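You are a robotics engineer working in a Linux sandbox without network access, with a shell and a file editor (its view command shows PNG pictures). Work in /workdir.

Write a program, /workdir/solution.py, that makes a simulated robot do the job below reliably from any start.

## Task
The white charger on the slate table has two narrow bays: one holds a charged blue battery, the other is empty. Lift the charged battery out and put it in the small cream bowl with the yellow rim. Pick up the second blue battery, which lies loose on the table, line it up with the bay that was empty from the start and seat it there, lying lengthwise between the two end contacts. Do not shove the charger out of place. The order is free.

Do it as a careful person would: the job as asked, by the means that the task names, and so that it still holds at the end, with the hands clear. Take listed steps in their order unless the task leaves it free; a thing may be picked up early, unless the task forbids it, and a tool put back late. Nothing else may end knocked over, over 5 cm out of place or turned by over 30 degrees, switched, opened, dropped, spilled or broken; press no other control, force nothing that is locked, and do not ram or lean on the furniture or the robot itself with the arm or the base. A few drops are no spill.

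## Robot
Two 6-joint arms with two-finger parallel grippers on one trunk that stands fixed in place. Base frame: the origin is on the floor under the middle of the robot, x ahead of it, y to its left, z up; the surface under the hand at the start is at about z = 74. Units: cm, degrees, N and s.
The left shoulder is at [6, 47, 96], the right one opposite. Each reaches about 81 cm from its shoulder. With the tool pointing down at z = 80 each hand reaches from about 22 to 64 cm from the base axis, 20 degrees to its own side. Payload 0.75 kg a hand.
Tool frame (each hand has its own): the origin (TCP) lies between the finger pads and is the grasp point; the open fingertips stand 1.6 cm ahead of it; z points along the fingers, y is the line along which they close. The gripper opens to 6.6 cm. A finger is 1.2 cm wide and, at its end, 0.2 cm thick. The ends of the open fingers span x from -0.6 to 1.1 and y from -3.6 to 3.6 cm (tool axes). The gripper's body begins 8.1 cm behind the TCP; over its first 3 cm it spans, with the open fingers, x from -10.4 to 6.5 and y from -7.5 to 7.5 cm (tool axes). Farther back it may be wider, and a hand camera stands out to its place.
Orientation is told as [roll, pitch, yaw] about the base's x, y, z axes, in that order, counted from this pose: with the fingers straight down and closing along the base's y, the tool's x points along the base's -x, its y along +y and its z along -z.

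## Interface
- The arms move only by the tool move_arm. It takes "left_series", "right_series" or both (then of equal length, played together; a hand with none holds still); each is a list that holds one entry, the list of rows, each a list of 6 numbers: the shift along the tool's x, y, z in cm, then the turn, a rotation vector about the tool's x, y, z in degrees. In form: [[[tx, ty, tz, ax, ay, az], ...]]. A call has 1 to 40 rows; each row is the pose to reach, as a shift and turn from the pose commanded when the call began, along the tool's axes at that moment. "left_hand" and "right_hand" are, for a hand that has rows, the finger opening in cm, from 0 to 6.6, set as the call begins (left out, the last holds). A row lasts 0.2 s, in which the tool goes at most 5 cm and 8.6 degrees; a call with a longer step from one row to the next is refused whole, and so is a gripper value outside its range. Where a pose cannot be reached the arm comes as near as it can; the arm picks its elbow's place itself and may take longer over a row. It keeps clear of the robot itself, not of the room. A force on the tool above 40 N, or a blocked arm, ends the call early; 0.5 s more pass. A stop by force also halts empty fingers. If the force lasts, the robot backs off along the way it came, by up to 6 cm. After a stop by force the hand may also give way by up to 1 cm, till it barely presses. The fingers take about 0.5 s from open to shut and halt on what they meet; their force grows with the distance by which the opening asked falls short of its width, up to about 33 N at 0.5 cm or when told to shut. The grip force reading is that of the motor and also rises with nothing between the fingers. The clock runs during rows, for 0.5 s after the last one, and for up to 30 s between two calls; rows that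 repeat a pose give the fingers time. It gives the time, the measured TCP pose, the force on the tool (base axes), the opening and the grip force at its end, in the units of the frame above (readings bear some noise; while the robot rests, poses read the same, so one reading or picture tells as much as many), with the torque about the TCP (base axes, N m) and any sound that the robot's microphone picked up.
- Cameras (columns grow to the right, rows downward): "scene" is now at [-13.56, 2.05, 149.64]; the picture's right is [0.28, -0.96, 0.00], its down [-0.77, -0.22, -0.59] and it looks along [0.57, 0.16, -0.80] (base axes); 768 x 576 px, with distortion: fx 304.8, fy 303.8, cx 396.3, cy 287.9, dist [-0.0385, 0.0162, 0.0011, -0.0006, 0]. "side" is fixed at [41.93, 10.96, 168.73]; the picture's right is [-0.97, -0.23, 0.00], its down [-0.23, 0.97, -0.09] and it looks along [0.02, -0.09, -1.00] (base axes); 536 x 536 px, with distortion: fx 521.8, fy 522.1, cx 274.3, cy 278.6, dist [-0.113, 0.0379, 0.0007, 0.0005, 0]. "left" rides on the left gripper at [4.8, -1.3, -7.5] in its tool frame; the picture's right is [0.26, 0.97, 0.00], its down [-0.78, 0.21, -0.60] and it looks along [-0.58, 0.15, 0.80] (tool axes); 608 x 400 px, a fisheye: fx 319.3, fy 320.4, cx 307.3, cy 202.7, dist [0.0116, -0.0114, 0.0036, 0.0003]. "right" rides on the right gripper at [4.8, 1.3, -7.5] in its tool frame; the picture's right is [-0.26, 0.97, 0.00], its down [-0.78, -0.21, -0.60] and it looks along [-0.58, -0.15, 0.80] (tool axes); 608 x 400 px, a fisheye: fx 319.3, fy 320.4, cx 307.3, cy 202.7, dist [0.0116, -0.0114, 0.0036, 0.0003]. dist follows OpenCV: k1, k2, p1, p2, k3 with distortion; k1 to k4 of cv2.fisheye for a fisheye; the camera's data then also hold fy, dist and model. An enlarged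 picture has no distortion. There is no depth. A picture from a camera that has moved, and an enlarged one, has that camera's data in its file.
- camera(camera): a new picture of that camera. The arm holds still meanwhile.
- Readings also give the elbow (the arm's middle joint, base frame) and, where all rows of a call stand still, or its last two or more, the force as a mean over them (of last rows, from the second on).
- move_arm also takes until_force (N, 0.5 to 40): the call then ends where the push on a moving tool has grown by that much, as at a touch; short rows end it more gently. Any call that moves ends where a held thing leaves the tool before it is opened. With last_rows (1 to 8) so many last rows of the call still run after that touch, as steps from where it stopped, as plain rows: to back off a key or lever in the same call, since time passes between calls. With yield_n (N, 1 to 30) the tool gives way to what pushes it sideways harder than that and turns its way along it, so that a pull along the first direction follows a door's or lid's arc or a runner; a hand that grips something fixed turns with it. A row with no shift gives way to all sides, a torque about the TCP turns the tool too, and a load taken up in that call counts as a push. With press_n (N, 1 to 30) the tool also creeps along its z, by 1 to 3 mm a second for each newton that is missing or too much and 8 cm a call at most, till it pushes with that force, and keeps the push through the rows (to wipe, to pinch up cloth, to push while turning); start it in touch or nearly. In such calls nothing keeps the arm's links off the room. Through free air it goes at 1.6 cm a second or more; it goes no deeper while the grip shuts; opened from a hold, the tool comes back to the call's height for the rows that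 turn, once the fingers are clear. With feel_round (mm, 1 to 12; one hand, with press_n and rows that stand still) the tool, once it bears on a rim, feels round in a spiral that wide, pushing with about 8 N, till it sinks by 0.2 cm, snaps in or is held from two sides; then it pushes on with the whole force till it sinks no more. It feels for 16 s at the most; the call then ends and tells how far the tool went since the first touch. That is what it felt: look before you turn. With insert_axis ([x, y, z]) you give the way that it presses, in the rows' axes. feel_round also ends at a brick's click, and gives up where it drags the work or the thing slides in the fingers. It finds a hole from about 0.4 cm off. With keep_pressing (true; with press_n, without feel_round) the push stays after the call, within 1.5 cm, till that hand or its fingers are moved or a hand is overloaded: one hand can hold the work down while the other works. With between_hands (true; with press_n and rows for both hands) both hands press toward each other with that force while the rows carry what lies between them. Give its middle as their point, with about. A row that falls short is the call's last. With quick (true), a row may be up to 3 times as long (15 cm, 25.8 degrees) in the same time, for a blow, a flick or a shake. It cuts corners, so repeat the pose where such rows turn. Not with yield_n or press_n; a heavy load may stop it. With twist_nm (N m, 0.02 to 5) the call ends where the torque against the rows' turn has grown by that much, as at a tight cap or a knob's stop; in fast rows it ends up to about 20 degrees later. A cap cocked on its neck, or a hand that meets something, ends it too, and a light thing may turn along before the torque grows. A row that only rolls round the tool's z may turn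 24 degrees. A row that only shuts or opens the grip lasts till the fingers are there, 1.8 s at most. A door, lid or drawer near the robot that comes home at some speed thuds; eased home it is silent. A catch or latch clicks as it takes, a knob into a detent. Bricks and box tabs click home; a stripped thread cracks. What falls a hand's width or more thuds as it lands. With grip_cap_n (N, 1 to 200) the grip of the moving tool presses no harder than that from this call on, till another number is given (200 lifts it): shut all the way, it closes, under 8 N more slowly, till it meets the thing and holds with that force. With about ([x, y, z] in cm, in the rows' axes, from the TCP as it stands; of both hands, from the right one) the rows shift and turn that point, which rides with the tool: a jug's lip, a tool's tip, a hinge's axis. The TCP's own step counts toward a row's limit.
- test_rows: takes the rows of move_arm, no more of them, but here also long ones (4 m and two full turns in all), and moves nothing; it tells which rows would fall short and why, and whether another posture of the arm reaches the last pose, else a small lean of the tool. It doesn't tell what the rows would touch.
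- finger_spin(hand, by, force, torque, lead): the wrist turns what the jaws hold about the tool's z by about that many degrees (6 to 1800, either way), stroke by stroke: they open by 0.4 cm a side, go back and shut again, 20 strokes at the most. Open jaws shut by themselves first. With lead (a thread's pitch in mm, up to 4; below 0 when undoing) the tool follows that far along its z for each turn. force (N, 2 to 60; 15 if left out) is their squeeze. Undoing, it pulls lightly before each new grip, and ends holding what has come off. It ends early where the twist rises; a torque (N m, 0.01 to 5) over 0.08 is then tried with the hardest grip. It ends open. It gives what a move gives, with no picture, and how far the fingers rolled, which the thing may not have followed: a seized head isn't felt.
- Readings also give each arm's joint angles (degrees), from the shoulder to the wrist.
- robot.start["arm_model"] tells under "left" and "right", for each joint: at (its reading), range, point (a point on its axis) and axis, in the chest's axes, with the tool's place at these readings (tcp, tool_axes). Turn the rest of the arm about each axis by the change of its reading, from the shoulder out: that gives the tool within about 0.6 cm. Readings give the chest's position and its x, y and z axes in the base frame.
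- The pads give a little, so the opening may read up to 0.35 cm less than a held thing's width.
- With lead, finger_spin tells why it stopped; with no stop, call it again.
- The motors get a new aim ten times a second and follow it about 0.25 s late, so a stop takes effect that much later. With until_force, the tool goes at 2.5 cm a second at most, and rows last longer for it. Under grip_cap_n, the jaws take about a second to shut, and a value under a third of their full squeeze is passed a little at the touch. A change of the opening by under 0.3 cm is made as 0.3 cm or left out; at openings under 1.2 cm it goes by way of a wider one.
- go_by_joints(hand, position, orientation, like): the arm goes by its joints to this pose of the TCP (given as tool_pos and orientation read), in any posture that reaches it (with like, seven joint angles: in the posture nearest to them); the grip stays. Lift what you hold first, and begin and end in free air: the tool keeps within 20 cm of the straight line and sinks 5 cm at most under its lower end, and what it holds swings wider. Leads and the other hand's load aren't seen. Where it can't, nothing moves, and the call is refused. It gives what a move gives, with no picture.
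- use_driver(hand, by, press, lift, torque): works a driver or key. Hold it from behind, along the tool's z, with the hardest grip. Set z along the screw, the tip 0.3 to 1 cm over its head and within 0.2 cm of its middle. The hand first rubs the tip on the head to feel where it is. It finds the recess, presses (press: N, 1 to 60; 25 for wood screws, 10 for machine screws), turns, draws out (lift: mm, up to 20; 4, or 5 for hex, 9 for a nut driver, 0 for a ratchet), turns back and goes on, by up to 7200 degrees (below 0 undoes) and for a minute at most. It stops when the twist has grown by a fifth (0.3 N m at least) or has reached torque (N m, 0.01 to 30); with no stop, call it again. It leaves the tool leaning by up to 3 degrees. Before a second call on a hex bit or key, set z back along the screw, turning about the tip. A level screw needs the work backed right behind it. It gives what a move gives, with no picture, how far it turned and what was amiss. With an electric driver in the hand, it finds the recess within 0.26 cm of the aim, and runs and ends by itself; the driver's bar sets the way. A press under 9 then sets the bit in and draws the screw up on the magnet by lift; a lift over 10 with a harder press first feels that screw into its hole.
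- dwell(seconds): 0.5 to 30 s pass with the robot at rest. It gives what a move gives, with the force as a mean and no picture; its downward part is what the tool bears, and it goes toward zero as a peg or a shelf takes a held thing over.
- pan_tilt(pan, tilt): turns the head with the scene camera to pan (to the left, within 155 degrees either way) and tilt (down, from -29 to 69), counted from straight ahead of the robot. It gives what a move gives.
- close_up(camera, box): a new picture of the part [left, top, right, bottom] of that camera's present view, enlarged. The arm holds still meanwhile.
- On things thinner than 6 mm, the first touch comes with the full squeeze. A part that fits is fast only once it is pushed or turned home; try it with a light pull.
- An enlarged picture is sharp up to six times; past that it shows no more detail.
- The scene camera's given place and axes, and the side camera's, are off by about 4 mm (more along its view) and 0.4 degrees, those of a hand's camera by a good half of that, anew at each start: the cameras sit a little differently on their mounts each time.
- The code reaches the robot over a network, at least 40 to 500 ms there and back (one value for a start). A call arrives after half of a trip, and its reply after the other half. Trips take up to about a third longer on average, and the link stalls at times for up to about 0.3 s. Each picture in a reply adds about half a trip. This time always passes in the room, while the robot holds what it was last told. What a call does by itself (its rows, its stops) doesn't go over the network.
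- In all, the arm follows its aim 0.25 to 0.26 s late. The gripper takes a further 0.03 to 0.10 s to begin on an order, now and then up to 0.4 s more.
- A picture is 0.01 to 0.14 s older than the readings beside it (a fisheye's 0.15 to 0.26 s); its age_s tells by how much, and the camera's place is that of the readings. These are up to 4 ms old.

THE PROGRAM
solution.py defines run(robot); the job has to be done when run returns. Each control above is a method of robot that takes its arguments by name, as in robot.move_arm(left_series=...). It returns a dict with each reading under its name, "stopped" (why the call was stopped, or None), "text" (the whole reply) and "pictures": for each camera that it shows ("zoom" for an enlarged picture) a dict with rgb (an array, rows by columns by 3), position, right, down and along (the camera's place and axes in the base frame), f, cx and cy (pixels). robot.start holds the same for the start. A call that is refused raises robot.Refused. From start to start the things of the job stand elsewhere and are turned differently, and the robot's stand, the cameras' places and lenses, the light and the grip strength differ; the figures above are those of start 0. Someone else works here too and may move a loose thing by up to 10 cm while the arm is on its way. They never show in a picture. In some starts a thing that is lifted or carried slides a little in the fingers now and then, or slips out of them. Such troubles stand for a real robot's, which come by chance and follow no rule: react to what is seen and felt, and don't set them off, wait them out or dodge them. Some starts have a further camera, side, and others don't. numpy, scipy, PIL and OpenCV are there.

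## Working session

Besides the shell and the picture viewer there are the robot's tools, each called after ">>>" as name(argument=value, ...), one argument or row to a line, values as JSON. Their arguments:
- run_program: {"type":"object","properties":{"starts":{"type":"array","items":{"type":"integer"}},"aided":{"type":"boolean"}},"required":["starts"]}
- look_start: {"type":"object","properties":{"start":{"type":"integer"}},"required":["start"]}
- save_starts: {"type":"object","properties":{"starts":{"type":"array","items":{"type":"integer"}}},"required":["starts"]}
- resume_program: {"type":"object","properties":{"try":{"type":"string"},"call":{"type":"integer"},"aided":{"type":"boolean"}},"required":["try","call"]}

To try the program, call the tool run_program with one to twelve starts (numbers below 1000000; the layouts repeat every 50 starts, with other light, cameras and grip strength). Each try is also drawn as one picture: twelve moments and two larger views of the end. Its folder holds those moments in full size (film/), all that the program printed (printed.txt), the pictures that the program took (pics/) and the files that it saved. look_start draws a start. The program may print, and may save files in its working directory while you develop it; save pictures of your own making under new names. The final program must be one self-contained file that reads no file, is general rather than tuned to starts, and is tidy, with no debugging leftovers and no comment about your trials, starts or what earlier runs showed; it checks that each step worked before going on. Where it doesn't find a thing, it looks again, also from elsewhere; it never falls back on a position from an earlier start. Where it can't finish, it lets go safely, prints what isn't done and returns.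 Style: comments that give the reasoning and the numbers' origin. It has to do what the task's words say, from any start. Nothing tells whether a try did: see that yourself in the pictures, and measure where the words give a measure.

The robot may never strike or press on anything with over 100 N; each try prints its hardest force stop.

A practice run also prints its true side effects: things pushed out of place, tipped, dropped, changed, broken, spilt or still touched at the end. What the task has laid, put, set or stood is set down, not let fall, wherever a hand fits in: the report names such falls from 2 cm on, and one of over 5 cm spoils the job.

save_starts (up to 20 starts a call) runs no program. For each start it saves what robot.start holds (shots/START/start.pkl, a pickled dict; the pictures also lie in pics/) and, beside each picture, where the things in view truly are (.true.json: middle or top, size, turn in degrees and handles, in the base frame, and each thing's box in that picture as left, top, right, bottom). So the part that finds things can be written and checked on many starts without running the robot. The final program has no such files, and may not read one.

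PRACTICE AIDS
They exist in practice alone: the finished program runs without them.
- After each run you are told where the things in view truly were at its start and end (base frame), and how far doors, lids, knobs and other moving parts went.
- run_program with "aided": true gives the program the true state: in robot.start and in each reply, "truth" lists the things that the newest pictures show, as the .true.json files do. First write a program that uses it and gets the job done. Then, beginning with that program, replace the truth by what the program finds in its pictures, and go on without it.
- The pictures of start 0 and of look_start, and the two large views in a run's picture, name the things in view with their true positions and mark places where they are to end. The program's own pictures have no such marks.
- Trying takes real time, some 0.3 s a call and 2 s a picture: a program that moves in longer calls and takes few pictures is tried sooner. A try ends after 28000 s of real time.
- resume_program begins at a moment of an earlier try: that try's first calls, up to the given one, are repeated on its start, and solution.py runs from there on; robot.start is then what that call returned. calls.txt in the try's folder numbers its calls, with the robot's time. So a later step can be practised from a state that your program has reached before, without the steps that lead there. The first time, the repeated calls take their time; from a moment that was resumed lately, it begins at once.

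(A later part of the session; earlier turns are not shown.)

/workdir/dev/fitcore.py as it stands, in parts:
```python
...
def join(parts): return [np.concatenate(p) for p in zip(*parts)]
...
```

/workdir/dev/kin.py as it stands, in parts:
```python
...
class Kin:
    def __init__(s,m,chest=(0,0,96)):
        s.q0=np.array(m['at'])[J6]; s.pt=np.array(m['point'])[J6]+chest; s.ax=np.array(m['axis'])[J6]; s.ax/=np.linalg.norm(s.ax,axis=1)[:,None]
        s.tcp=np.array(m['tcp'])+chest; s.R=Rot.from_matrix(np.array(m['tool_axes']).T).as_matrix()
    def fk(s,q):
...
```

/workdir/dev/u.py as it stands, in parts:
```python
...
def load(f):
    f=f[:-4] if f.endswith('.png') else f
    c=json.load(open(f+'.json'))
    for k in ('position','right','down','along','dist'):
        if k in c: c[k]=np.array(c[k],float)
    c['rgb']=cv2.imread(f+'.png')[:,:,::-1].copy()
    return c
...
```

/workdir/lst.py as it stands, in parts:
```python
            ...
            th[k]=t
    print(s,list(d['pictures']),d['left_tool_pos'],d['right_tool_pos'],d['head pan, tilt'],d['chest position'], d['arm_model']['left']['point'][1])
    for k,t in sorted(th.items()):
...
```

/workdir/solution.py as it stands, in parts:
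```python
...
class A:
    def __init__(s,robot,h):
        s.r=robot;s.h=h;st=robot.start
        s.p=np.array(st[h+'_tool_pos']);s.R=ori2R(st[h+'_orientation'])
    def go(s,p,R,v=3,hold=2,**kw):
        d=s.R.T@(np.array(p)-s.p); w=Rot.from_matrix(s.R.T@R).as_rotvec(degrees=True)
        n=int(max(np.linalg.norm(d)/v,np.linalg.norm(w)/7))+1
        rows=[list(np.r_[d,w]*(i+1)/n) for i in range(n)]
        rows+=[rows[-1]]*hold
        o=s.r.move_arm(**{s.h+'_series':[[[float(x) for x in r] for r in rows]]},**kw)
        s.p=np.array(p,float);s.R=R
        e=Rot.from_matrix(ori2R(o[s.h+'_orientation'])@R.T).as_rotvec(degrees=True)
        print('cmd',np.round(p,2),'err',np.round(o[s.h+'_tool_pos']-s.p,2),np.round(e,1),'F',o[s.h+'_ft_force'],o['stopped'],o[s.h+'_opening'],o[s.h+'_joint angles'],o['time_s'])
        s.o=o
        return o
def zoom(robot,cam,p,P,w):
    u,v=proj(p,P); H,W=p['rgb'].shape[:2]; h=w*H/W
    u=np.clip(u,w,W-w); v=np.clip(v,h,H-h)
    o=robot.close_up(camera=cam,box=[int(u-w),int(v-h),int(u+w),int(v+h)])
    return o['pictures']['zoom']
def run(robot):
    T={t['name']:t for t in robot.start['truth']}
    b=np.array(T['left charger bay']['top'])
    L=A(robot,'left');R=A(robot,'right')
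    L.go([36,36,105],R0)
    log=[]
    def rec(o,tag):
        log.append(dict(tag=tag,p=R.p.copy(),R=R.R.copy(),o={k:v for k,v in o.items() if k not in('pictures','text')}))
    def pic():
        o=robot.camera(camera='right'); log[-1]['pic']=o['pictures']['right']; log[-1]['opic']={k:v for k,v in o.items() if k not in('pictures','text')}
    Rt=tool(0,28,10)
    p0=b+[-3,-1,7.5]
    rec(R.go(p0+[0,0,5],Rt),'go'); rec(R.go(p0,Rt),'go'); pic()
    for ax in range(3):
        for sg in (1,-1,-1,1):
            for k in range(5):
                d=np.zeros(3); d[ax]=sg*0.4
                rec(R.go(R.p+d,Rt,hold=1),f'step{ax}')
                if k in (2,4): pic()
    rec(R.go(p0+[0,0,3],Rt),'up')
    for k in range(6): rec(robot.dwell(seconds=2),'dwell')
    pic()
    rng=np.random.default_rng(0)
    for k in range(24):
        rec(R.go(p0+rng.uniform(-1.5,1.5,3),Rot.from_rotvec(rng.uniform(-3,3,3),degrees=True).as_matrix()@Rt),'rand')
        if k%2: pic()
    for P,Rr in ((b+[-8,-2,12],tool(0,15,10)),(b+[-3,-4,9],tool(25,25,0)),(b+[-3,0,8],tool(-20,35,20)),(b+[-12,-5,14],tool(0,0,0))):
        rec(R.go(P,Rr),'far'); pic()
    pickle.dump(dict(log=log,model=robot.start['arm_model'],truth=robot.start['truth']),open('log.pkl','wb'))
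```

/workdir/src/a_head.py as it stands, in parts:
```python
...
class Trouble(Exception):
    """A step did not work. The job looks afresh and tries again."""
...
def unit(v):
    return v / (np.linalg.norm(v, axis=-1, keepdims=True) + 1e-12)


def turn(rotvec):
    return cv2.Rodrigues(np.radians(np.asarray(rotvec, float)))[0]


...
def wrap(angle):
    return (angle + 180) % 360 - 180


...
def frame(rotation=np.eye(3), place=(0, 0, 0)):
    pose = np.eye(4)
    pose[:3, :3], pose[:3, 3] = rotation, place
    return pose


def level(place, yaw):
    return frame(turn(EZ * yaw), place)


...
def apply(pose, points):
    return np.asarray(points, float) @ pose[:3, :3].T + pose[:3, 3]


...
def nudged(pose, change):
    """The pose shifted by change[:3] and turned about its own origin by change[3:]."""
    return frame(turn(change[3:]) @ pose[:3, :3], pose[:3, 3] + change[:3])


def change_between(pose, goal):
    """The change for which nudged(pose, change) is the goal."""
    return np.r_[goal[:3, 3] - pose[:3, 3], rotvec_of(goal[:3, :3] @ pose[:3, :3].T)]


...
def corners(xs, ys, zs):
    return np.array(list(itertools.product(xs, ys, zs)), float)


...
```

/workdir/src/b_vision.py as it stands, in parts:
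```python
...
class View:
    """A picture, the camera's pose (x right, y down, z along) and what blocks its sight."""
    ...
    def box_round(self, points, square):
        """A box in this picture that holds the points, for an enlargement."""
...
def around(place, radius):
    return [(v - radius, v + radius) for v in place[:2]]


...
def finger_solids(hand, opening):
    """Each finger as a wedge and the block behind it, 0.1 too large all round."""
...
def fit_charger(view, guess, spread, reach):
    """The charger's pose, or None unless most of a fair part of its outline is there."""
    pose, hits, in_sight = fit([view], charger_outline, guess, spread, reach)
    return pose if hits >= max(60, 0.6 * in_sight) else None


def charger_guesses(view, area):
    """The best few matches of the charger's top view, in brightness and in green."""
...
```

View /workdir/dev/a.png

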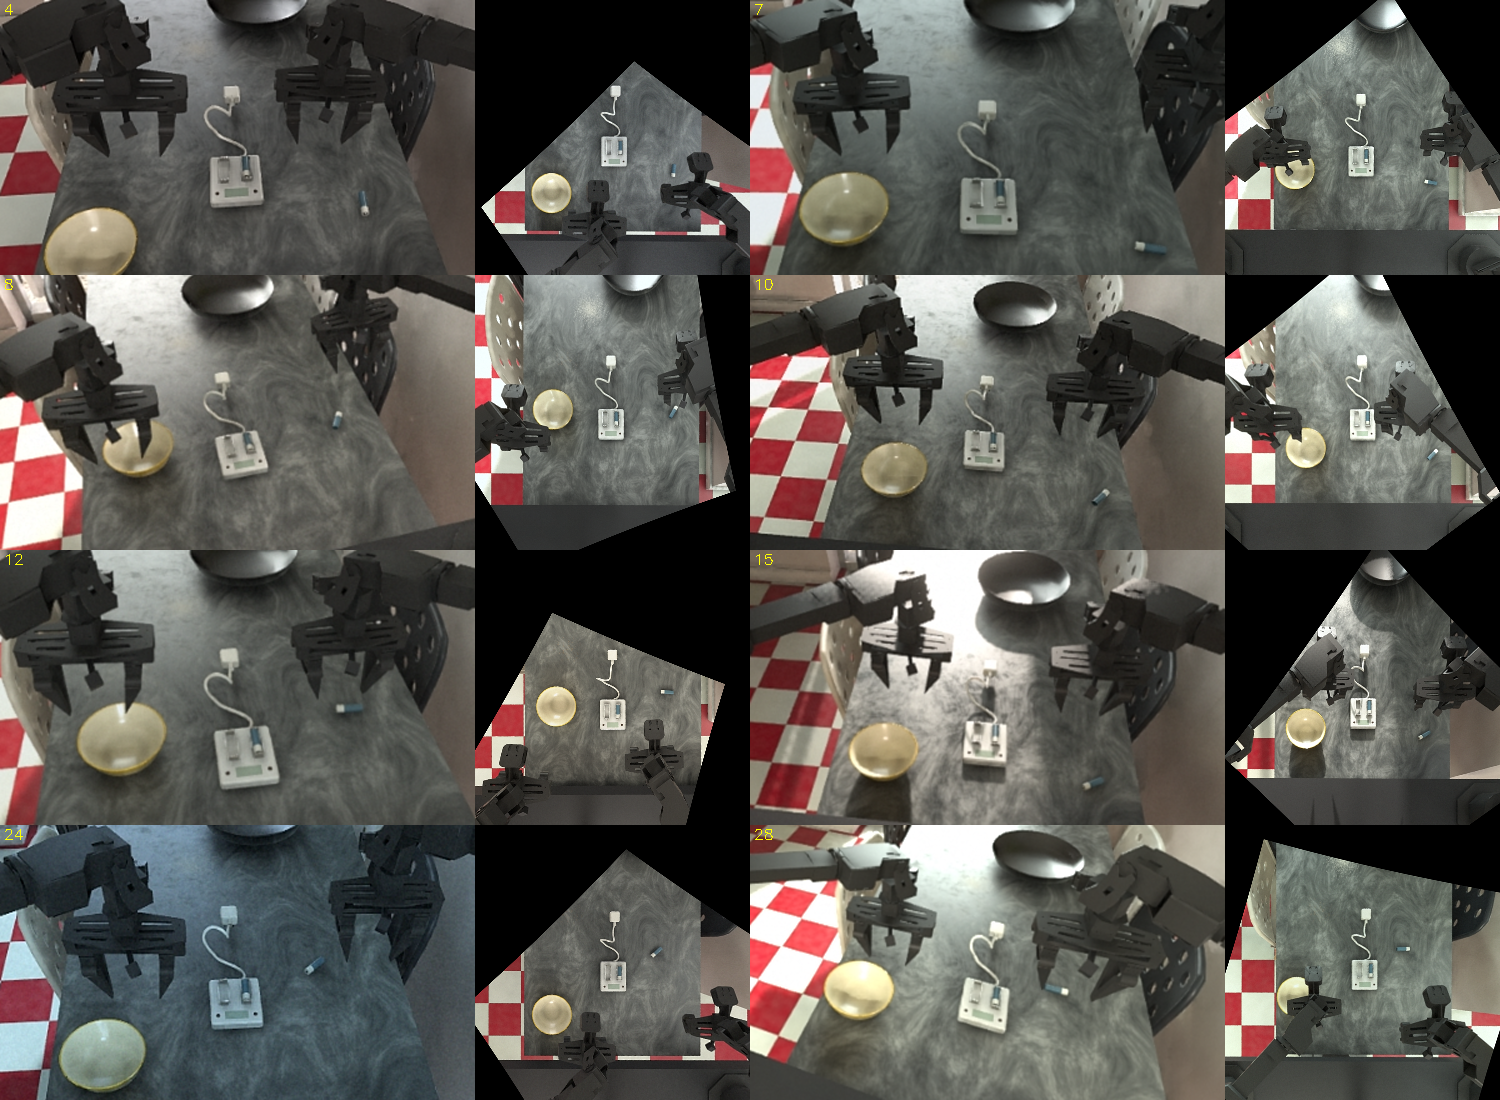

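```bash
cd /workdir && cat > src/c_arm.py <<'E'
# ---- The arms -----------------------------------------------------------------------
JOINTS = [0, 1, 3, 4, 5, 6]     # waist, shoulder, elbow, forearm, wrist, roll
TIP = frame(place=TIP_IN_TOOL)


def leaning(yaw, pitch, roll=0):
    """Hand axes with the fingers leaning toward the yaw's direction and to its left."""
    return turn(EZ * yaw) @ turn(EX * roll) @ turn(EY * -pitch) @ DOWN


class Arm:
    """One arm with its camera. Two errors lie between a command and the fingers: friction
    makes the joints lag their aim, and the hand is not quite where the joints say (bias)."""

    def __init__(self, robot, name, readings):
        self.robot, self.name, self.readings = robot, name, readings
        self.side = 1 if name == "left" else -1
        model = readings["arm_model"][name]
        chest = frame(np.array(readings["chest axes"]).T, readings["chest position"])
        self.home = np.array(model["at"])[JOINTS]
        self.points = apply(chest, model["point"])[JOINTS]
        self.axes = unit(np.array(model["axis"])[JOINTS]) @ chest[:3, :3].T
        tool_axes = Rotation.from_matrix(np.array(model["tool_axes"]).T).as_matrix()
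        self.home_tool = chest @ frame(tool_axes, model["tcp"])
        self.low, self.high = np.array(model["range"])[JOINTS].T + [[3], [-3]]
        self.low[[2, 4]] = 36, 12   # elbow and wrist stay clear of their singular, straight poses
        self.aim = self.joints_for(self.tool)
        self.lag_errors = np.zeros((2, 6))      # learned, for falling and for rising angles
        self.bias = np.zeros(6)
        self.shut = False
        self.cell = None            # pose of a held cell in the hand frame
        self.lens = readings["pictures"][name]
        self.camera = inv(self.hand) @ View(self.lens).pose

    def reading(self, key):
        return np.array(self.readings[f"{self.name}_{key}"])

    @property
    def joints(self):
        return self.reading("joint angles")[JOINTS]

    @property
    def tool(self):
        rotation = Rotation.from_euler("xyz", self.reading("orientation"), degrees=True)
        return frame(rotation.as_matrix() @ DOWN, self.reading("tool_pos"))

    @property
    def hand(self):
        return nudged(self.tool, self.bias) @ TIP

    def tool_for(self, hand):
        return nudged(hand @ inv(TIP), -self.bias)

    def correct(self, seen, true):
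        """A thing that seemed to be at one pose is at another: so the hand is, too."""
        self.bias = change_between(self.tool, true @ inv(seen) @ self.hand @ inv(TIP))

    # -- kinematics
    def forward(self, joints):
        """The tool's pose, and how it changes per degree of each joint."""
        pose, points, axes = np.eye(4), [], []
        for point, axis, angle in zip(self.points, self.axes, joints - self.home):
            points.append(apply(pose, point))
            axes.append(pose[:3, :3] @ axis)
            rotation = turn(axis * angle)
            pose = pose @ frame(rotation, point - rotation @ point)
        pose = pose @ self.home_tool
        return pose, np.hstack([np.radians(np.cross(axes, pose[:3, 3] - points)), axes]).T

    def joints_for(self, tool, near=None):
        """The joint angles for a tool pose (Newton's method), or None if out of reach."""
        wrist = apply(tool @ inv(self.home_tool), self.points[4])
        if np.linalg.norm(wrist - self.points[1]) > 59.3:       # 60.6 with a straight elbow
            return None
        joints = np.array(self.home if near is None else near)
        for _ in range(30):
            pose, slopes = self.forward(joints)
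            step = np.linalg.lstsq(slopes, change_between(pose, tool), rcond=None)[0]
            joints = wrap(joints + step * min(1, 30 / (abs(step).max() + 1e-9)))
            joints[[2, 4]] = np.maximum(joints[[2, 4]], (20, 5))
            if abs(step).max() < 0.01:
                return joints if ((joints > self.low) & (joints < self.high)).all() else None
        return None

    def strain(self, hand):
        """0 for an easy posture, about 1 near a limit, infinite beyond it."""
        joints = self.joints_for(self.tool_for(hand))
        if joints is None:
            return np.inf
        room = np.minimum(joints - self.low, self.high - joints)
        return (np.maximum(1 - room / [20, 8, 20, 90, 25, 40], 0) ** 2).sum()

    def usual_lags(self, joints):
        """Aim minus angle for falling and for rising angles, measured in small steps.
        The shoulder's friction grows with its load, so it lags most in lifting far out."""
        reach = np.linalg.norm((self.forward(joints)[0][:3, 3] - self.points[1])[:2])
        return np.array([[-0.17, -2.1 * min(1, (reach / 55) ** 2), -0.45, -0.17, -0.2, -0.25],
                         [0.17, 0.35, 0.45, 0.17, 0.2, 0.25]])

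    # -- moving
    def follow(self, hands):
        """Go through the hand poses, one a row, with each joint's aim ahead by its lag."""
        joints, aims = self.joints, []
        lags, rising = self.aim - joints, np.full(6, -1)
        model_error = change_between(self.tool, self.forward(joints)[0])
        for hand in hands:
            goal = self.joints_for(nudged(self.tool_for(hand), model_error), joints)
            if goal is None:
                raise Trouble(f"the {self.name} arm cannot reach along its way")
            moves = abs(goal - joints) > 0.04
            rising = np.where(moves, goal > joints, rising)
            table = self.usual_lags(goal) + self.lag_errors
            lags = np.where(moves, table[rising, range(6)], lags)
            joints = np.where(moves, goal, joints)
            aims.append(joints + lags)
        before = self.joints
        self.send(aims + aims[-1:])
        usual = self.usual_lags(joints)
        for j in np.flatnonzero((self.joints - before) * (2 * rising - 1) * (rising >= 0) > 0.15):
            error = np.clip(self.aim[j] - self.joints[j] - usual[rising[j], j], -0.6, 0.6)
            self.lag_errors[rising[j], j] += 0.6 * (error - self.lag_errors[rising[j], j])

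    def send(self, aims, **options):
        """Command joint aims as rows, split up to keep under 5 cm and 8.6 degrees a row."""
        steps = [self.aim]
        for aim in aims:
            change = change_between(self.forward(steps[-1])[0], self.forward(aim)[0])
            count = int(max(np.linalg.norm(change[:3]) / 4.4, np.linalg.norm(change[3:]) / 7.6))
            steps += list(np.linspace(steps[-1], aim, count + 2)[1:])
        for first in range(1, len(steps), 40):
            origin = inv(self.forward(self.aim)[0])
            part = steps[first:first + 40]
            rows = [change_between(np.eye(4), origin @ self.forward(s)[0]).tolist() for s in part]
            reply = self.robot.move_arm(**{f"{self.name}_series": [rows]}, **options)
            self.readings.update(reply)
            self.aim = part[-1]
            if reply["stopped"] or abs(self.aim - self.joints).max() > 8:
                self.aim = self.joints
                raise Trouble(f"the {self.name} arm was stopped: {reply['stopped']}")

    def move(self, goal, pace=0.6):
        """A straight move of at most pace cm a row, eased at its end."""
        start = self.hand
        change = change_between(start, goal)
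        length = max(np.linalg.norm(change[:3]), np.linalg.norm(change[3:]) / 4)
        shares = np.linspace(0, 1, int(1.5 * length / pace) + 3)[1:]
        self.follow([nudged(start, change * np.sin(share * np.pi / 2)) for share in shares])

    def set_fingers(self, opening):
        self.shut = opening == 0
        self.send([self.aim], **{f"{self.name}_hand": opening})

    def holds(self):
        """Whether the fingers have shut on a cell; the pads give by up to 0.35."""
        return self.shut and 2 * CELL_R - 0.55 < self.reading("opening") < 2 * CELL_R + 0.3

    def settle_aim(self, hand):
        """Rows are relative, and the aim is unknown at first and after a stop. This one
        absolute move makes it known."""
        tool = self.tool_for(hand)
        angles = Rotation.from_matrix(tool[:3, :3] @ DOWN).as_euler("xyz", degrees=True)
        self.readings.update(self.robot.go_by_joints(
            hand=self.name, position=tool[:3, 3].tolist(), orientation=angles.tolist(),
            like=self.reading("joint angles").tolist()))
        self.aim = self.joints_for(tool)

    # -- seeing
    def solids(self):
        return finger_solids(self.hand, self.reading("opening"))

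    def look(self, zoom_on=None):
        """A new view from the hand, enlarged on the given points if there are any."""
        pose = self.hand @ self.camera
        if zoom_on is None:
            picture = self.robot.camera(camera=self.name)["pictures"][self.name]
        else:
            box = View(self.lens, pose).box_round(zoom_on, square=True)
            picture = self.robot.close_up(camera=self.name, box=box)["pictures"]["zoom"]
        view = View(picture, pose)
        view.solids = self.solids()
        return view

    def calibrate_camera(self):
        """The camera sits some 2 mm off its given place. Its view of the fingers tells how."""
        view = self.look()
        view.solids = []
        hand, hits, _ = fit([view], finger_outline, self.hand, [0.2, 0.2, 0.25, 0.3, 0.3, 0.3], 0.8)
        if hits >= 50:
            self.camera = inv(hand) @ view.pose
        return hits >= 50


E
cat > dev/build.py <<'E'
import sys,glob
src=[open(f).read().strip('\n') for f in sorted(glob.glob('src/[a-z]_*.py'))]
text='\n\n\n'.join(src)+'\n'
for extra in sys.argv[1:]: text+='\n\n'+open(extra).read()
open('solution.py','w').write(text); compile(text,'solution.py','exec'); print(len(text.splitlines()),'lines')
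E
cat > dev/probe3.py <<'E'
import pickle
def run(robot):
    np.set_printoptions(precision=2,suppress=True,linewidth=200,floatmode='fixed',sign=' ')
    readings=dict(robot.start); arms=[Arm(robot,n,readings) for n in ('left','right')]
    T={t['name']:t for t in robot.start['truth']}
    charger=level(np.r_[T['cell charger']['centre'][:2],76],0)
    f=open('dev.txt','w')
    def P(*a): print(*a,file=f,flush=True)
    def go(arm,goal,pace=2.5):
        q0,q1=arm.joints,arm.joints_for(arm.tool_for(goal)); s=arm.hand
        if q1 is None: P('unreachable'); return False
        n=int(max(np.linalg.norm(goal[:3,3]-s[:3,3])/pace,abs(q1-q0).max()/6))+3
        arm.follow([frame(nudged(arm.forward(q0+(q1-q0)*t)[0],arm.bias)[:3,:3],s[:3,3]+(goal[:3,3]-s[:3,3])*t) for t in np.sin(np.linspace(0,np.pi/2,int(n*1.4))[1:])])
        rep(arm,goal,'go'); return True
    def rep(arm,goal,tag): P(tag,arm.name,'err',change_between(goal,arm.hand),'lag',arm.aim-arm.joints,'q',arm.joints,round(readings['time_s'],1))
    def cal(arm,zoom):
        v=arm.look(apply(charger,corners((-7,7),(-6,6),(-1,2))) if zoom else None)
        p=fit_charger(v,charger,[.5,.5,.5,2,2,2],0.7); how='direct'
        if p is None:
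            for g in charger_guesses(v,around(charger[:3,3],16)):
                p=fit_charger(v,g,[1,1,1,4,4,4],1.0); how='guess'
                if p is not None: break
        if p is None: P('no charger'); return
        arm.correct(p,charger); P('   bias',arm.name,how,arm.bias,'in tool',arm.bias[3:]@arm.tool[:3,:3])
    for arm in arms:
        park=frame(DOWN,[36,36*arm.side,104])
        go(arm,park); arm.settle_aim(park); rep(arm,park,'settle')
        c=arm.camera.copy(); P('camera',arm.calibrate_camera(),change_between(c,arm.camera))
    robot.pan_tilt(pan=0,tilt=52)
    p=robot.camera(camera='scene')['pictures']['scene']
    robot.close_up(camera='scene',box=View(p).box_round(corners(*WORK_AREA,(74,80)),False))
    for arm in arms:
        for yaw,pitch,d,el in ((-90*arm.side,33,30,42),(-45*arm.side,20,22,55),(0,20,20,55),(0,20,14,55),(40*arm.side,15,18,60),(-130*arm.side,0,20,65)):
            R=leaning(yaw,pitch); eye=charger[:3,3]+d*(turn(EZ*yaw)@[-np.cos(np.radians(el)),0,np.sin(np.radians(el))])
            if go(arm,frame(R,eye-R@arm.camera[:3,3])): cal(arm,d>=22)
        if arm.side<0:
            top=frame(leaning(0,25,5),apply(charger,[0,-2,7])); go(arm,top); cal(arm,False)
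            rng=np.random.default_rng(0)
            for k in range(3):
                for dz in (-1.5,-2.0,-2.4,-3.1,0):
                    g=nudged(top,np.r_[rng.uniform(-.15,.15,2),dz,rng.uniform(-1,1,3)]); arm.move(g); rep(arm,g,f'move{dz}')
        go(arm,frame(DOWN,[36,36*arm.side,104])); P(arm.lag_errors)
E
python3 dev/build.py dev/probe3.py
```

```text
767 lines
```

>>> run_program(
  starts=[1,9],
  aided=true,
)

```text
start 1: the program ran to its end; ended at 127 s after 47 calls; force stops 0; side effects: none; picture: runs/006_start1/film.png
truly, at the start (base frame, cm): rechargeable cell middle [46.2, -7.1, 76.7], turned -90.0 degrees; small mixing bowl middle [35.8, 13.7, 76.8], turned 170.0 degrees; rechargeable cell middle [39.6, -27.8, 74.7], turned 141.0 degrees; left charger bay top [46.2, -2.8, 76.0], turned -90.0 degrees; cell charger middle [44.6, -5.0, 75.6], turned -90.0 degrees; cell charger cord middle [57.6, -3.4, 77.2]; cell charger plug middle [68.0, -5.0, 76.1], turned -90.0 degrees
truly, at the end (base frame, cm): rechargeable cell middle [46.2, -7.1, 76.7], turned -90.0 degrees; small mixing bowl middle [35.8, 13.7, 76.8], turned 170.0 degrees; rechargeable cell middle [39.6, -27.8, 74.7], turned 141.0 degrees; left charger bay top [46.2, -2.8, 76.0], turned -90.0 degrees; cell charger middle [44.6, -5.0, 75.6], turned -90.0 degrees

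start 9: the program ran to its end; ended at 88 s after 40 calls; force stops 0; side effects: none; picture: runs/006_start9/film.png
truly, at the start (base frame, cm): rechargeable cell middle [51.3, -7.1, 76.7], turned -90.0 degrees; small mixing bowl middle [37.8, 21.7, 76.8], turned -127.0 degrees; rechargeable cell middle [47.8, -29.8, 74.7], turned -18.0 degrees; left charger bay top [51.2, -2.8, 76.0], turned -90.0 degrees; cell charger middle [49.7, -5.0, 75.6], turned -90.0 degrees; cell charger cord middle [62.6, -3.4, 77.2]
truly, at the end (base frame, cm): rechargeable cell middle [51.3, -7.1, 76.7], turned -90.0 degrees; small mixing bowl middle [37.8, 21.7, 76.8], turned -127.0 degrees; rechargeable cell middle [47.8, -29.8, 74.7], turned -18.0 degrees; left charger bay top [51.2, -2.8, 76.0], turned -90.0 degrees
```

```bash
cd /workdir && cat runs/006_start1/dev.txt; grep -v move runs/006_start9/dev.txt | grep -E "bias|camera|no ch|unreach|settle"; grep move runs/006_start9/dev.txt | cut -c1-60; tail -2 runs/006_start9/dev.txt
```

```text
go left err [-0.02  0.05 -0.22 -0.60  0.40  0.00] lag [ 0.38 -0.71  0.10 -0.49  0.40  0.41] q [19.40 -7.00 99.10  0.70 88.00 19.30] 4.6
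settle left err [-0.07  0.04 -0.23 -0.10  0.20  0.00] lag [ 0.13 -0.04 -0.44 -0.18  0.31  0.20] q [19.80 -7.00 99.20  0.20 88.00 19.70] 5.9
camera True [-0.03 -0.10 -0.26  0.11  0.04 -0.01]
go right err [-0.00  0.02 -0.26 -0.20  0.40  0.20] lag [-0.02 -1.20  0.36 -0.07  0.25  0.29] q [20.10 -6.60 98.90 -0.10 88.20 19.90] 9.9
settle right err [-0.06  0.06 -0.34 -0.10  0.50  0.20] lag [-0.15 -0.29 -0.37 -0.09  0.10 -0.00] q [20.10 -6.70 99.10  0.10 88.20 19.90] 11.2
camera True [-0.15 -0.04 -0.03 -0.04 -0.08 -0.11]
go left err [-0.20  0.16 -1.02  0.80  0.93 -0.09] lag [ 0.09 -0.40 -0.79 -0.08 -0.31  0.05] q [ 34.10  30.60  80.40  33.20  55.20 -71.70] 21.1
   bias left guess [-0.35 -0.33 -0.45  2.39 -3.15 -4.39] in tool [-0.34  2.46  5.36]
go left err [-0.00  0.20 -0.42  0.26  0.24  0.15] lag [ 0.21 -0.26 -0.96 -0.09 -0.04  0.27] q [52.40 39.00 67.10 -0.40 54.60 12.70] 27.7
   bias left direct [-0.16 -0.53 -0.01  1.99 -3.16 -4.37] in tool [-1.93 -0.82  5.35]
go left err [-0.11  0.02 -0.19  0.53  0.26  0.01] lag [ 0.17 -0.68 -0.13 -0.25 -0.31  0.44] q [ 60.20  54.20  41.60 -14.70  76.10  67.30] 32.7
   bias left direct [-0.09 -0.57  0.32  1.78 -2.86 -3.73] in tool [-0.41 -2.90  4.09]
unreachable
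unreachable
unreachable
go left err [ 0.05 -0.12 -0.78  0.40  0.99 -0.17] lag [-0.07 -1.69 -0.98 -0.02  0.36  0.06] q [17.50 -4.80 98.60  2.60 89.40 20.90] 40.2
[[ 0.19 -0.36  0.04 -0.03  0.07  0.32]
 [ 0.00 -0.56 -0.21 -0.23 -0.01  0.12]]
go right err [-0.11 -0.27 -0.64 -0.60  0.59 -0.12] lag [ 0.13 -0.19 -0.78  0.46 -0.30 -0.30] q [ 22.80  21.20  95.10  36.60  56.50 -85.80] 46.8
   bias right guess [-0.20 -0.21 -0.17 -0.80  2.37  1.85] in tool [-2.99  0.83 -0.29]
go right err [-0.22 -0.32 -0.63 -0.59  0.77 -0.19] lag [ 0.28 -0.38  0.01 -0.29 -0.39  0.27] q [47.10 24.10 94.20 -3.60 40.60  6.20] 53.7
   bias right guess [ 0.15 -0.89 -0.56 -2.47  1.45  0.34] in tool [ 0.62  2.74 -0.65]
go right err [-0.10 -0.15 -0.19 -0.24  0.13  0.08] lag [ 0.18 -0.16 -1.17 -0.09  0.41  0.15] q [ 56.90  32.80  81.10 -20.60  54.20  67.90] 59.3
   bias right direct [ 0.42 -1.02 -0.28 -2.95  0.39 -0.43] in tool [ 2.92  0.36 -0.66]
go right err [-0.07  0.11 -0.12  0.23 -0.05 -0.26] lag [-0.29 -0.18 -0.88  0.33 -0.10 -0.82] q [ 53.60  40.80  76.80 -19.20  49.00  65.00] 62.5
   bias right direct [ 0.36 -1.01 -0.33 -2.93  0.49 -0.31] in tool [ 2.86  0.48 -0.71]
go right err [-0.14  0.12 -0.08  0.35  0.47  0.00] lag [ 0.19 -0.25 -0.97 -0.22  0.43  0.42] q [ 55.70  48.20  54.00 -13.40  76.90  98.60] 66.6
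   bias right direct [ 0.30 -0.92 -0.15 -3.10  0.80 -0.29] in tool [ 2.88 -1.38 -0.43]
go right err [ 0.03 -0.16 -0.55 -0.46  0.16  0.18] lag [-0.19 -0.62 -1.14  0.11  0.61 -0.28] q [ 43.80  53.30  42.40   1.50  82.00 -87.00] 78.7
   bias right direct [ 0.11 -0.87 -0.22 -2.21  1.94  0.34] in tool [-2.92  0.41 -0.27]
go right err [-0.30 -0.09 -0.63 -0.30  0.64 -0.10] lag [ 0.07 -2.85  0.09 -0.42 -0.09  0.19] q [ 53.10  35.40  84.70 -26.00  41.40  71.80] 88.6
   bias right direct [ 0.47 -1.02 -0.38 -2.94  0.68 -0.54] in tool [ 2.91  0.60 -0.75]
move-1.5 right err [-0.10 -0.19 -0.23 -0.47  0.22  0.16] lag [ 0.16 -0.29 -0.06 -0.20 -0.28 -0.25] q [ 53.10  36.00  85.70 -26.70  39.60  71.10] 91.3
move-2.0 right err [-0.06 -0.06 -0.17 -0.07  0.18  0.07] lag [-0.22 -0.43 -0.16 -0.12 -0.12 -0.10] q [ 52.40  36.40  85.80 -24.20  37.70  69.30] 93.1
move-2.4 right err [-0.01 -0.10 -0.25 -0.14 -0.05 -0.02] lag [ 0.18 -2.67 -0.23  0.14  0.12 -0.08] q [ 52.60  36.40  87.30 -27.20  36.00  72.70] 94.7
move-3.1 right err [ 0.13 -0.06  0.04 -0.20  0.03 -0.08] lag [ 0.21 -0.41 -0.71 -0.10  0.18  0.19] q [ 53.00  37.70  85.60 -26.70  37.60  72.90] 96.5
move0 right err [ 0.07 -0.06 -0.14 -0.13  0.04 -0.08] lag [-0.05 -2.71 -0.74  0.03  0.26 -0.21] q [ 52.50  34.20  85.30 -23.30  40.70  68.70] 99.5
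move-1.5 right err [-0.05 -0.04  0.02 -0.03  0.02 -0.12] lag [-0.05 -0.16 -0.14 -0.08 -0.06 -0.04] q [ 52.50  35.60  85.70 -23.60  38.40  69.80] 101.7
move-2.0 right err [-0.04 -0.05 -0.14 -0.05  0.04 -0.16] lag [ 0.04 -0.33 -0.92  0.12  0.30 -0.28] q [ 52.80  36.90  84.60 -24.60  40.00  70.30] 103.5
move-2.4 right err [-0.04  0.13 -0.03 -0.07  0.12  0.21] lag [-0.18 -2.85  0.24 -0.20 -0.24  0.14] q [ 52.50  36.90  85.30 -23.40  38.20  69.90] 105.4
move-3.1 right err [-0.17 -0.06 -0.28 -0.18  0.45 -0.00] lag [ 0.14 -0.43 -0.02 -0.46 -0.06  0.25] q [ 52.80  37.70  86.20 -26.10  37.00  72.50] 107.2
move0 right err [ 0.19 -0.02  0.02 -0.10  0.18 -0.36] lag [ 0.05 -2.92 -0.19 -0.48 -0.36  0.29] q [ 52.50  34.40  85.00 -24.50  40.40  69.30] 110.4
move-1.5 right err [ 0.14 -0.02 -0.05 -0.19 -0.13  0.16] lag [ 0.17 -0.40  0.33 -0.08 -0.17  0.23] q [ 52.70  35.70  86.10 -26.40  37.90  72.20] 112.6
move-2.0 right err [-0.03  0.01 -0.10 -0.20 -0.19  0.23] lag [ 0.07 -0.42  0.15  0.06 -0.00  0.04] q [ 53.10  36.30  86.20 -26.70  37.90  73.40] 114.5
move-2.4 right err [-0.07  0.07 -0.21 -0.08 -0.08  0.17] lag [-0.23 -0.36 -0.70  0.16  0.17 -0.22] q [ 53.10  37.30  85.00 -25.90  39.30  71.80] 116.1
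move-3.1 right err [-0.10  0.07  0.03 -0.19 -0.08  0.13] lag [-0.17 -2.73  0.38 -0.05 -0.40  0.00] q [ 52.80  37.30  86.40 -26.60  36.60  73.60] 117.9
move0 right err [-0.03 -0.04 -0.24 -0.02 -0.18 -0.33] lag [-0.28 -2.80 -0.95  0.63  0.42 -0.98] q [ 52.70  35.10  83.80 -22.80  41.90  68.60] 120.9
go right err [-0.02  0.13 -0.32  0.07  0.33  0.56] lag [-0.20 -1.59 -1.02  0.18  0.51 -0.16] q [20.50 -8.00 99.80  2.70 86.90 19.30] 126.7
[[ 0.00 -0.60 -0.36  0.08 -0.10 -0.06]
 [-0.07 -0.60 -0.14  0.09  0.22 -0.21]]
settle left err [-0.00  0.04 -0.25 -0.10  0.50  0.10] lag [ 0.25 -0.25 -0.15 -0.28 -0.06  0.21] q [19.70 -6.70 98.90  0.30 88.30 19.70] 5.0
camera True [ 0.03 -0.02 -0.02 -0.02 -0.04  0.11]
settle right err [-0.13 -0.12 -0.27  0.10  0.30  0.20] lag [ 0.22  0.13 -0.65 -0.19  0.26  0.37] q [19.70 -7.10 99.40  0.20 88.00 19.50] 10.3
camera True [ 0.23  0.20 -0.05 -0.08  0.00  0.17]
   bias left direct [-0.09 -0.17 -0.18  0.88  1.31  3.78] in tool [-0.91  0.84 -3.90]
   bias left guess [-0.08 -0.31  0.02 -1.10 -0.36  3.87] in tool [-0.97 -1.04 -3.78]
unreachable
unreachable
unreachable
unreachable
   bias right guess [-0.09  0.05 -0.32 -1.75 -0.34  1.71] in tool [-0.60  1.78 -1.60]
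   bias right direct [ 0.06 -0.04 -0.19 -1.72 -0.81  1.65] in tool [ 1.12  0.63 -2.16]
   bias right direct [ 0.19  0.01  0.10 -1.86 -0.95  1.39] in tool [ 1.28 -0.97 -1.93]
   bias right direct [ 0.19  0.08  0.05 -1.84 -0.90  1.49] in tool [ 1.24 -0.90 -2.02]
unreachable
unreachable
   bias right direct [ 0.14  0.10  0.03 -2.08 -0.93  1.47] in tool [ 1.26 -0.82 -2.26]
move-1.5 right err [ 0.06 -0.04 -0.16 -0.16  0.27 -0.27] lag
move-2.0 right err [-0.13  0.07 -0.10 -0.14 -0.02  0.30] lag
move-2.4 right err [ 0.09 -0.20 -0.18 -0.34  0.07 -0.02] lag
move-3.1 right err [ 0.09 -0.13 -0.03  0.04 -0.17  0.06] lag
move0 right err [ 0.01 -0.11 -0.29 -0.44  0.05 -0.38] lag [-
move-1.5 right err [-0.20 -0.11 -0.35 -0.33  0.37  0.57] lag
move-2.0 right err [-0.16 -0.06 -0.13 -0.00  0.25  0.09] lag
move-2.4 right err [-0.09 -0.05 -0.27  0.12  0.39 -0.69] lag
move-3.1 right err [-0.03 -0.06 -0.09 -0.14  0.16  0.16] lag
move0 right err [-0.20  0.14 -0.15 -0.04  0.39 -0.02] lag [ 
move-1.5 right err [ 0.01 -0.13 -0.18 -0.37 -0.01 -0.03] lag
move-2.0 right err [-0.18  0.05  0.04  0.10  0.09 -0.35] lag
move-2.4 right err [-0.08 -0.12 -0.05 -0.09  0.31 -0.43] lag
move-3.1 right err [-0.05 -0.10 -0.28 -0.29 -0.14  0.20] lag
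move0 right err [ 0.17  0.15  0.35  0.13 -0.16 -0.03] lag [-
[[-0.00 -0.57 -0.09  0.01  0.03 -0.08]
 [-0.07 -0.55 -0.52 -0.14 -0.13 -0.33]]
```

```bash
cd /workdir && cat > dev/an3.py <<'E'
import sys,pickle,re
exec(open('src/a_head.py').read()+open('src/b_vision.py').read()+open('src/c_arm.py').read())
np.set_printoptions(precision=2,suppress=True,linewidth=200,floatmode='fixed',sign=' ')
for s in (1,9):
    d=pickle.load(open(f'shots/{s}/start.pkl','rb')); arms={n:Arm(None,n,dict(d)) for n in ('left','right')}
    for l in open(f'runs/006_start{s}/dev.txt'):
        v=[np.array(x.split(),float) for x in re.findall(r'\[([^\[\]]*)\]',l)]
        if l.startswith('go'): q=v[2]
        if 'bias' in l:
            a=arms[l.split()[1]]; p,J=a.forward(q); w=np.linalg.solve(J[3:,3:],v[0][3:])
            print(s,a.name,q,'bias',v[0],'dq',np.linalg.solve(J,v[0]),'wrist only',w,'rest',v[0][:3]-J[:3,3:]@w)
E
python3 dev/an3.py
```

```text
1 left [ 34.10  30.60  80.40  33.20  55.20 -71.70] bias [-0.35 -0.33 -0.45  2.39 -3.15 -4.39] dq [ 1.34  0.39 -0.69 -3.35  0.02 -2.17] wrist only [-2.99  0.45 -3.65] rest [-0.46 -1.06  0.01]
1 left [52.40 39.00 67.10 -0.40 54.60 12.70] bias [-0.16 -0.53 -0.01  1.99 -3.16 -4.37] dq [ 1.28  0.47 -0.74 -3.05 -0.10 -2.38] wrist only [-2.54 -0.37 -3.88] rest [-0.81 -0.87 -0.06]
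1 left [ 60.20  54.20  41.60 -14.70  76.10  67.30] bias [-0.09 -0.57  0.32  1.78 -2.86 -3.73] dq [ 1.29  0.62 -1.26 -3.05  0.21 -2.28] wrist only [-2.91 -0.74 -3.39] rest [-1.04 -0.79  0.04]
1 right [ 22.80  21.20  95.10  36.60  56.50 -85.80] bias [-0.20 -0.21 -0.17 -0.80  2.37  1.85] dq [-0.39  1.36 -2.12 -1.01  3.86  0.32] wrist only [-0.72  3.04  0.11] rest [ 0.84  0.03 -0.03]
1 right [47.10 24.10 94.20 -3.60 40.60  6.20] bias [ 0.15 -0.89 -0.56 -2.47  1.45  0.34] dq [-0.72  0.78 -0.83 -0.09  2.80 -1.26] wrist only [-0.50  2.79 -0.28] rest [ 0.65 -0.12 -0.22]
1 right [ 56.90  32.80  81.10 -20.60  54.20  67.90] bias [ 0.42 -1.02 -0.28 -2.95  0.39 -0.43] dq [-0.54  0.68 -0.81 -0.79  2.78 -0.73] wrist only [-0.94  2.83 -0.11] rest [ 0.54 -0.01 -0.20]
1 right [ 53.60  40.80  76.80 -19.20  49.00  65.00] bias [ 0.36 -1.01 -0.33 -2.93  0.49 -0.31] dq [-0.48  0.74 -0.94 -0.84  2.85 -0.65] wrist only [-1.03  2.80 -0.03] rest [ 0.51 -0.02 -0.21]
1 right [ 55.70  48.20  54.00 -13.40  76.90  98.60] bias [ 0.30 -0.92 -0.15 -3.10  0.80 -0.29] dq [-0.41  1.35 -2.14 -0.91  3.73 -0.79] wrist only [-0.95  3.05 -0.20] rest [ 0.58  0.15 -0.21]
1 right [ 43.80  53.30  42.40   1.50  82.00 -87.00] bias [ 0.11 -0.87 -0.22 -2.21  1.94  0.34] dq [-0.62  1.87 -3.25 -0.23  4.34 -0.82] wrist only [-0.25  2.94 -0.24] rest [ 0.79 -0.10 -0.18]
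1 right [ 53.10  35.40  84.70 -26.00  41.40  71.80] bias [ 0.47 -1.02 -0.38 -2.94  0.68 -0.54] dq [-0.65  0.80 -1.12 -0.11  3.00 -1.33] wrist only [-0.52  2.95 -0.36] rest [ 0.66 -0.02 -0.17]
9 left [ 31.00  38.80  65.30  31.20  62.40 -70.10] bias [-0.09 -0.17 -0.18  0.88  1.31  3.78] dq [ 0.62 -0.28  0.54 -1.28 -1.10  4.90] wrist only [-1.23 -0.56  4.48] rest [-0.40 -0.42 -0.02]
9 left [49.10 45.50 55.80 -0.50 57.90  0.30] bias [-0.08 -0.31  0.02 -1.10 -0.36  3.87] dq [ 0.62 -0.35  0.87 -1.40 -1.55  5.11] wrist only [-1.13 -1.03  4.39] rest [-0.55 -0.27 -0.11]
9 right [ 20.80  30.20  80.00  34.70  62.70 -83.00] bias [-0.09  0.05 -0.32 -1.75 -0.34  1.71] dq [ 0.58  0.61 -1.06 -2.07  0.88  0.06] wrist only [-1.90  0.82 -0.73] rest [ 0.13  0.57  0.01]
9 right [41.40 30.90 81.50  2.70 47.20 -3.20] bias [ 0.06 -0.04 -0.19 -1.72 -0.81  1.65] dq [ 0.39  0.47 -0.60 -1.76  0.68 -0.60] wrist only [-1.57  0.57 -1.10] rest [-0.06  0.38 -0.10]
9 right [ 50.80  39.20  69.60 -16.10  59.40  59.50] bias [ 0.19  0.01  0.10 -1.86 -0.95  1.39] dq [ 0.43  0.60 -1.11 -1.73  1.21 -0.77] wrist only [-1.72  0.61 -1.05] rest [-0.12  0.47  0.00]
9 right [ 48.40  47.80  64.10 -16.00  55.70  57.60] bias [ 0.19  0.08  0.05 -1.84 -0.90  1.49] dq [ 0.44  0.74 -1.36 -1.71  1.27 -0.77] wrist only [-1.72  0.56 -1.05] rest [-0.10  0.52 -0.04]
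9 right [ 47.30  41.50  73.20 -18.70  46.50  61.00] bias [ 0.14  0.10  0.03 -2.08 -0.93  1.47] dq [ 0.51  0.68 -1.21 -1.87  1.35 -0.63] wrist only [-1.83  0.70 -1.00] rest [-0.11  0.56 -0.03]
```

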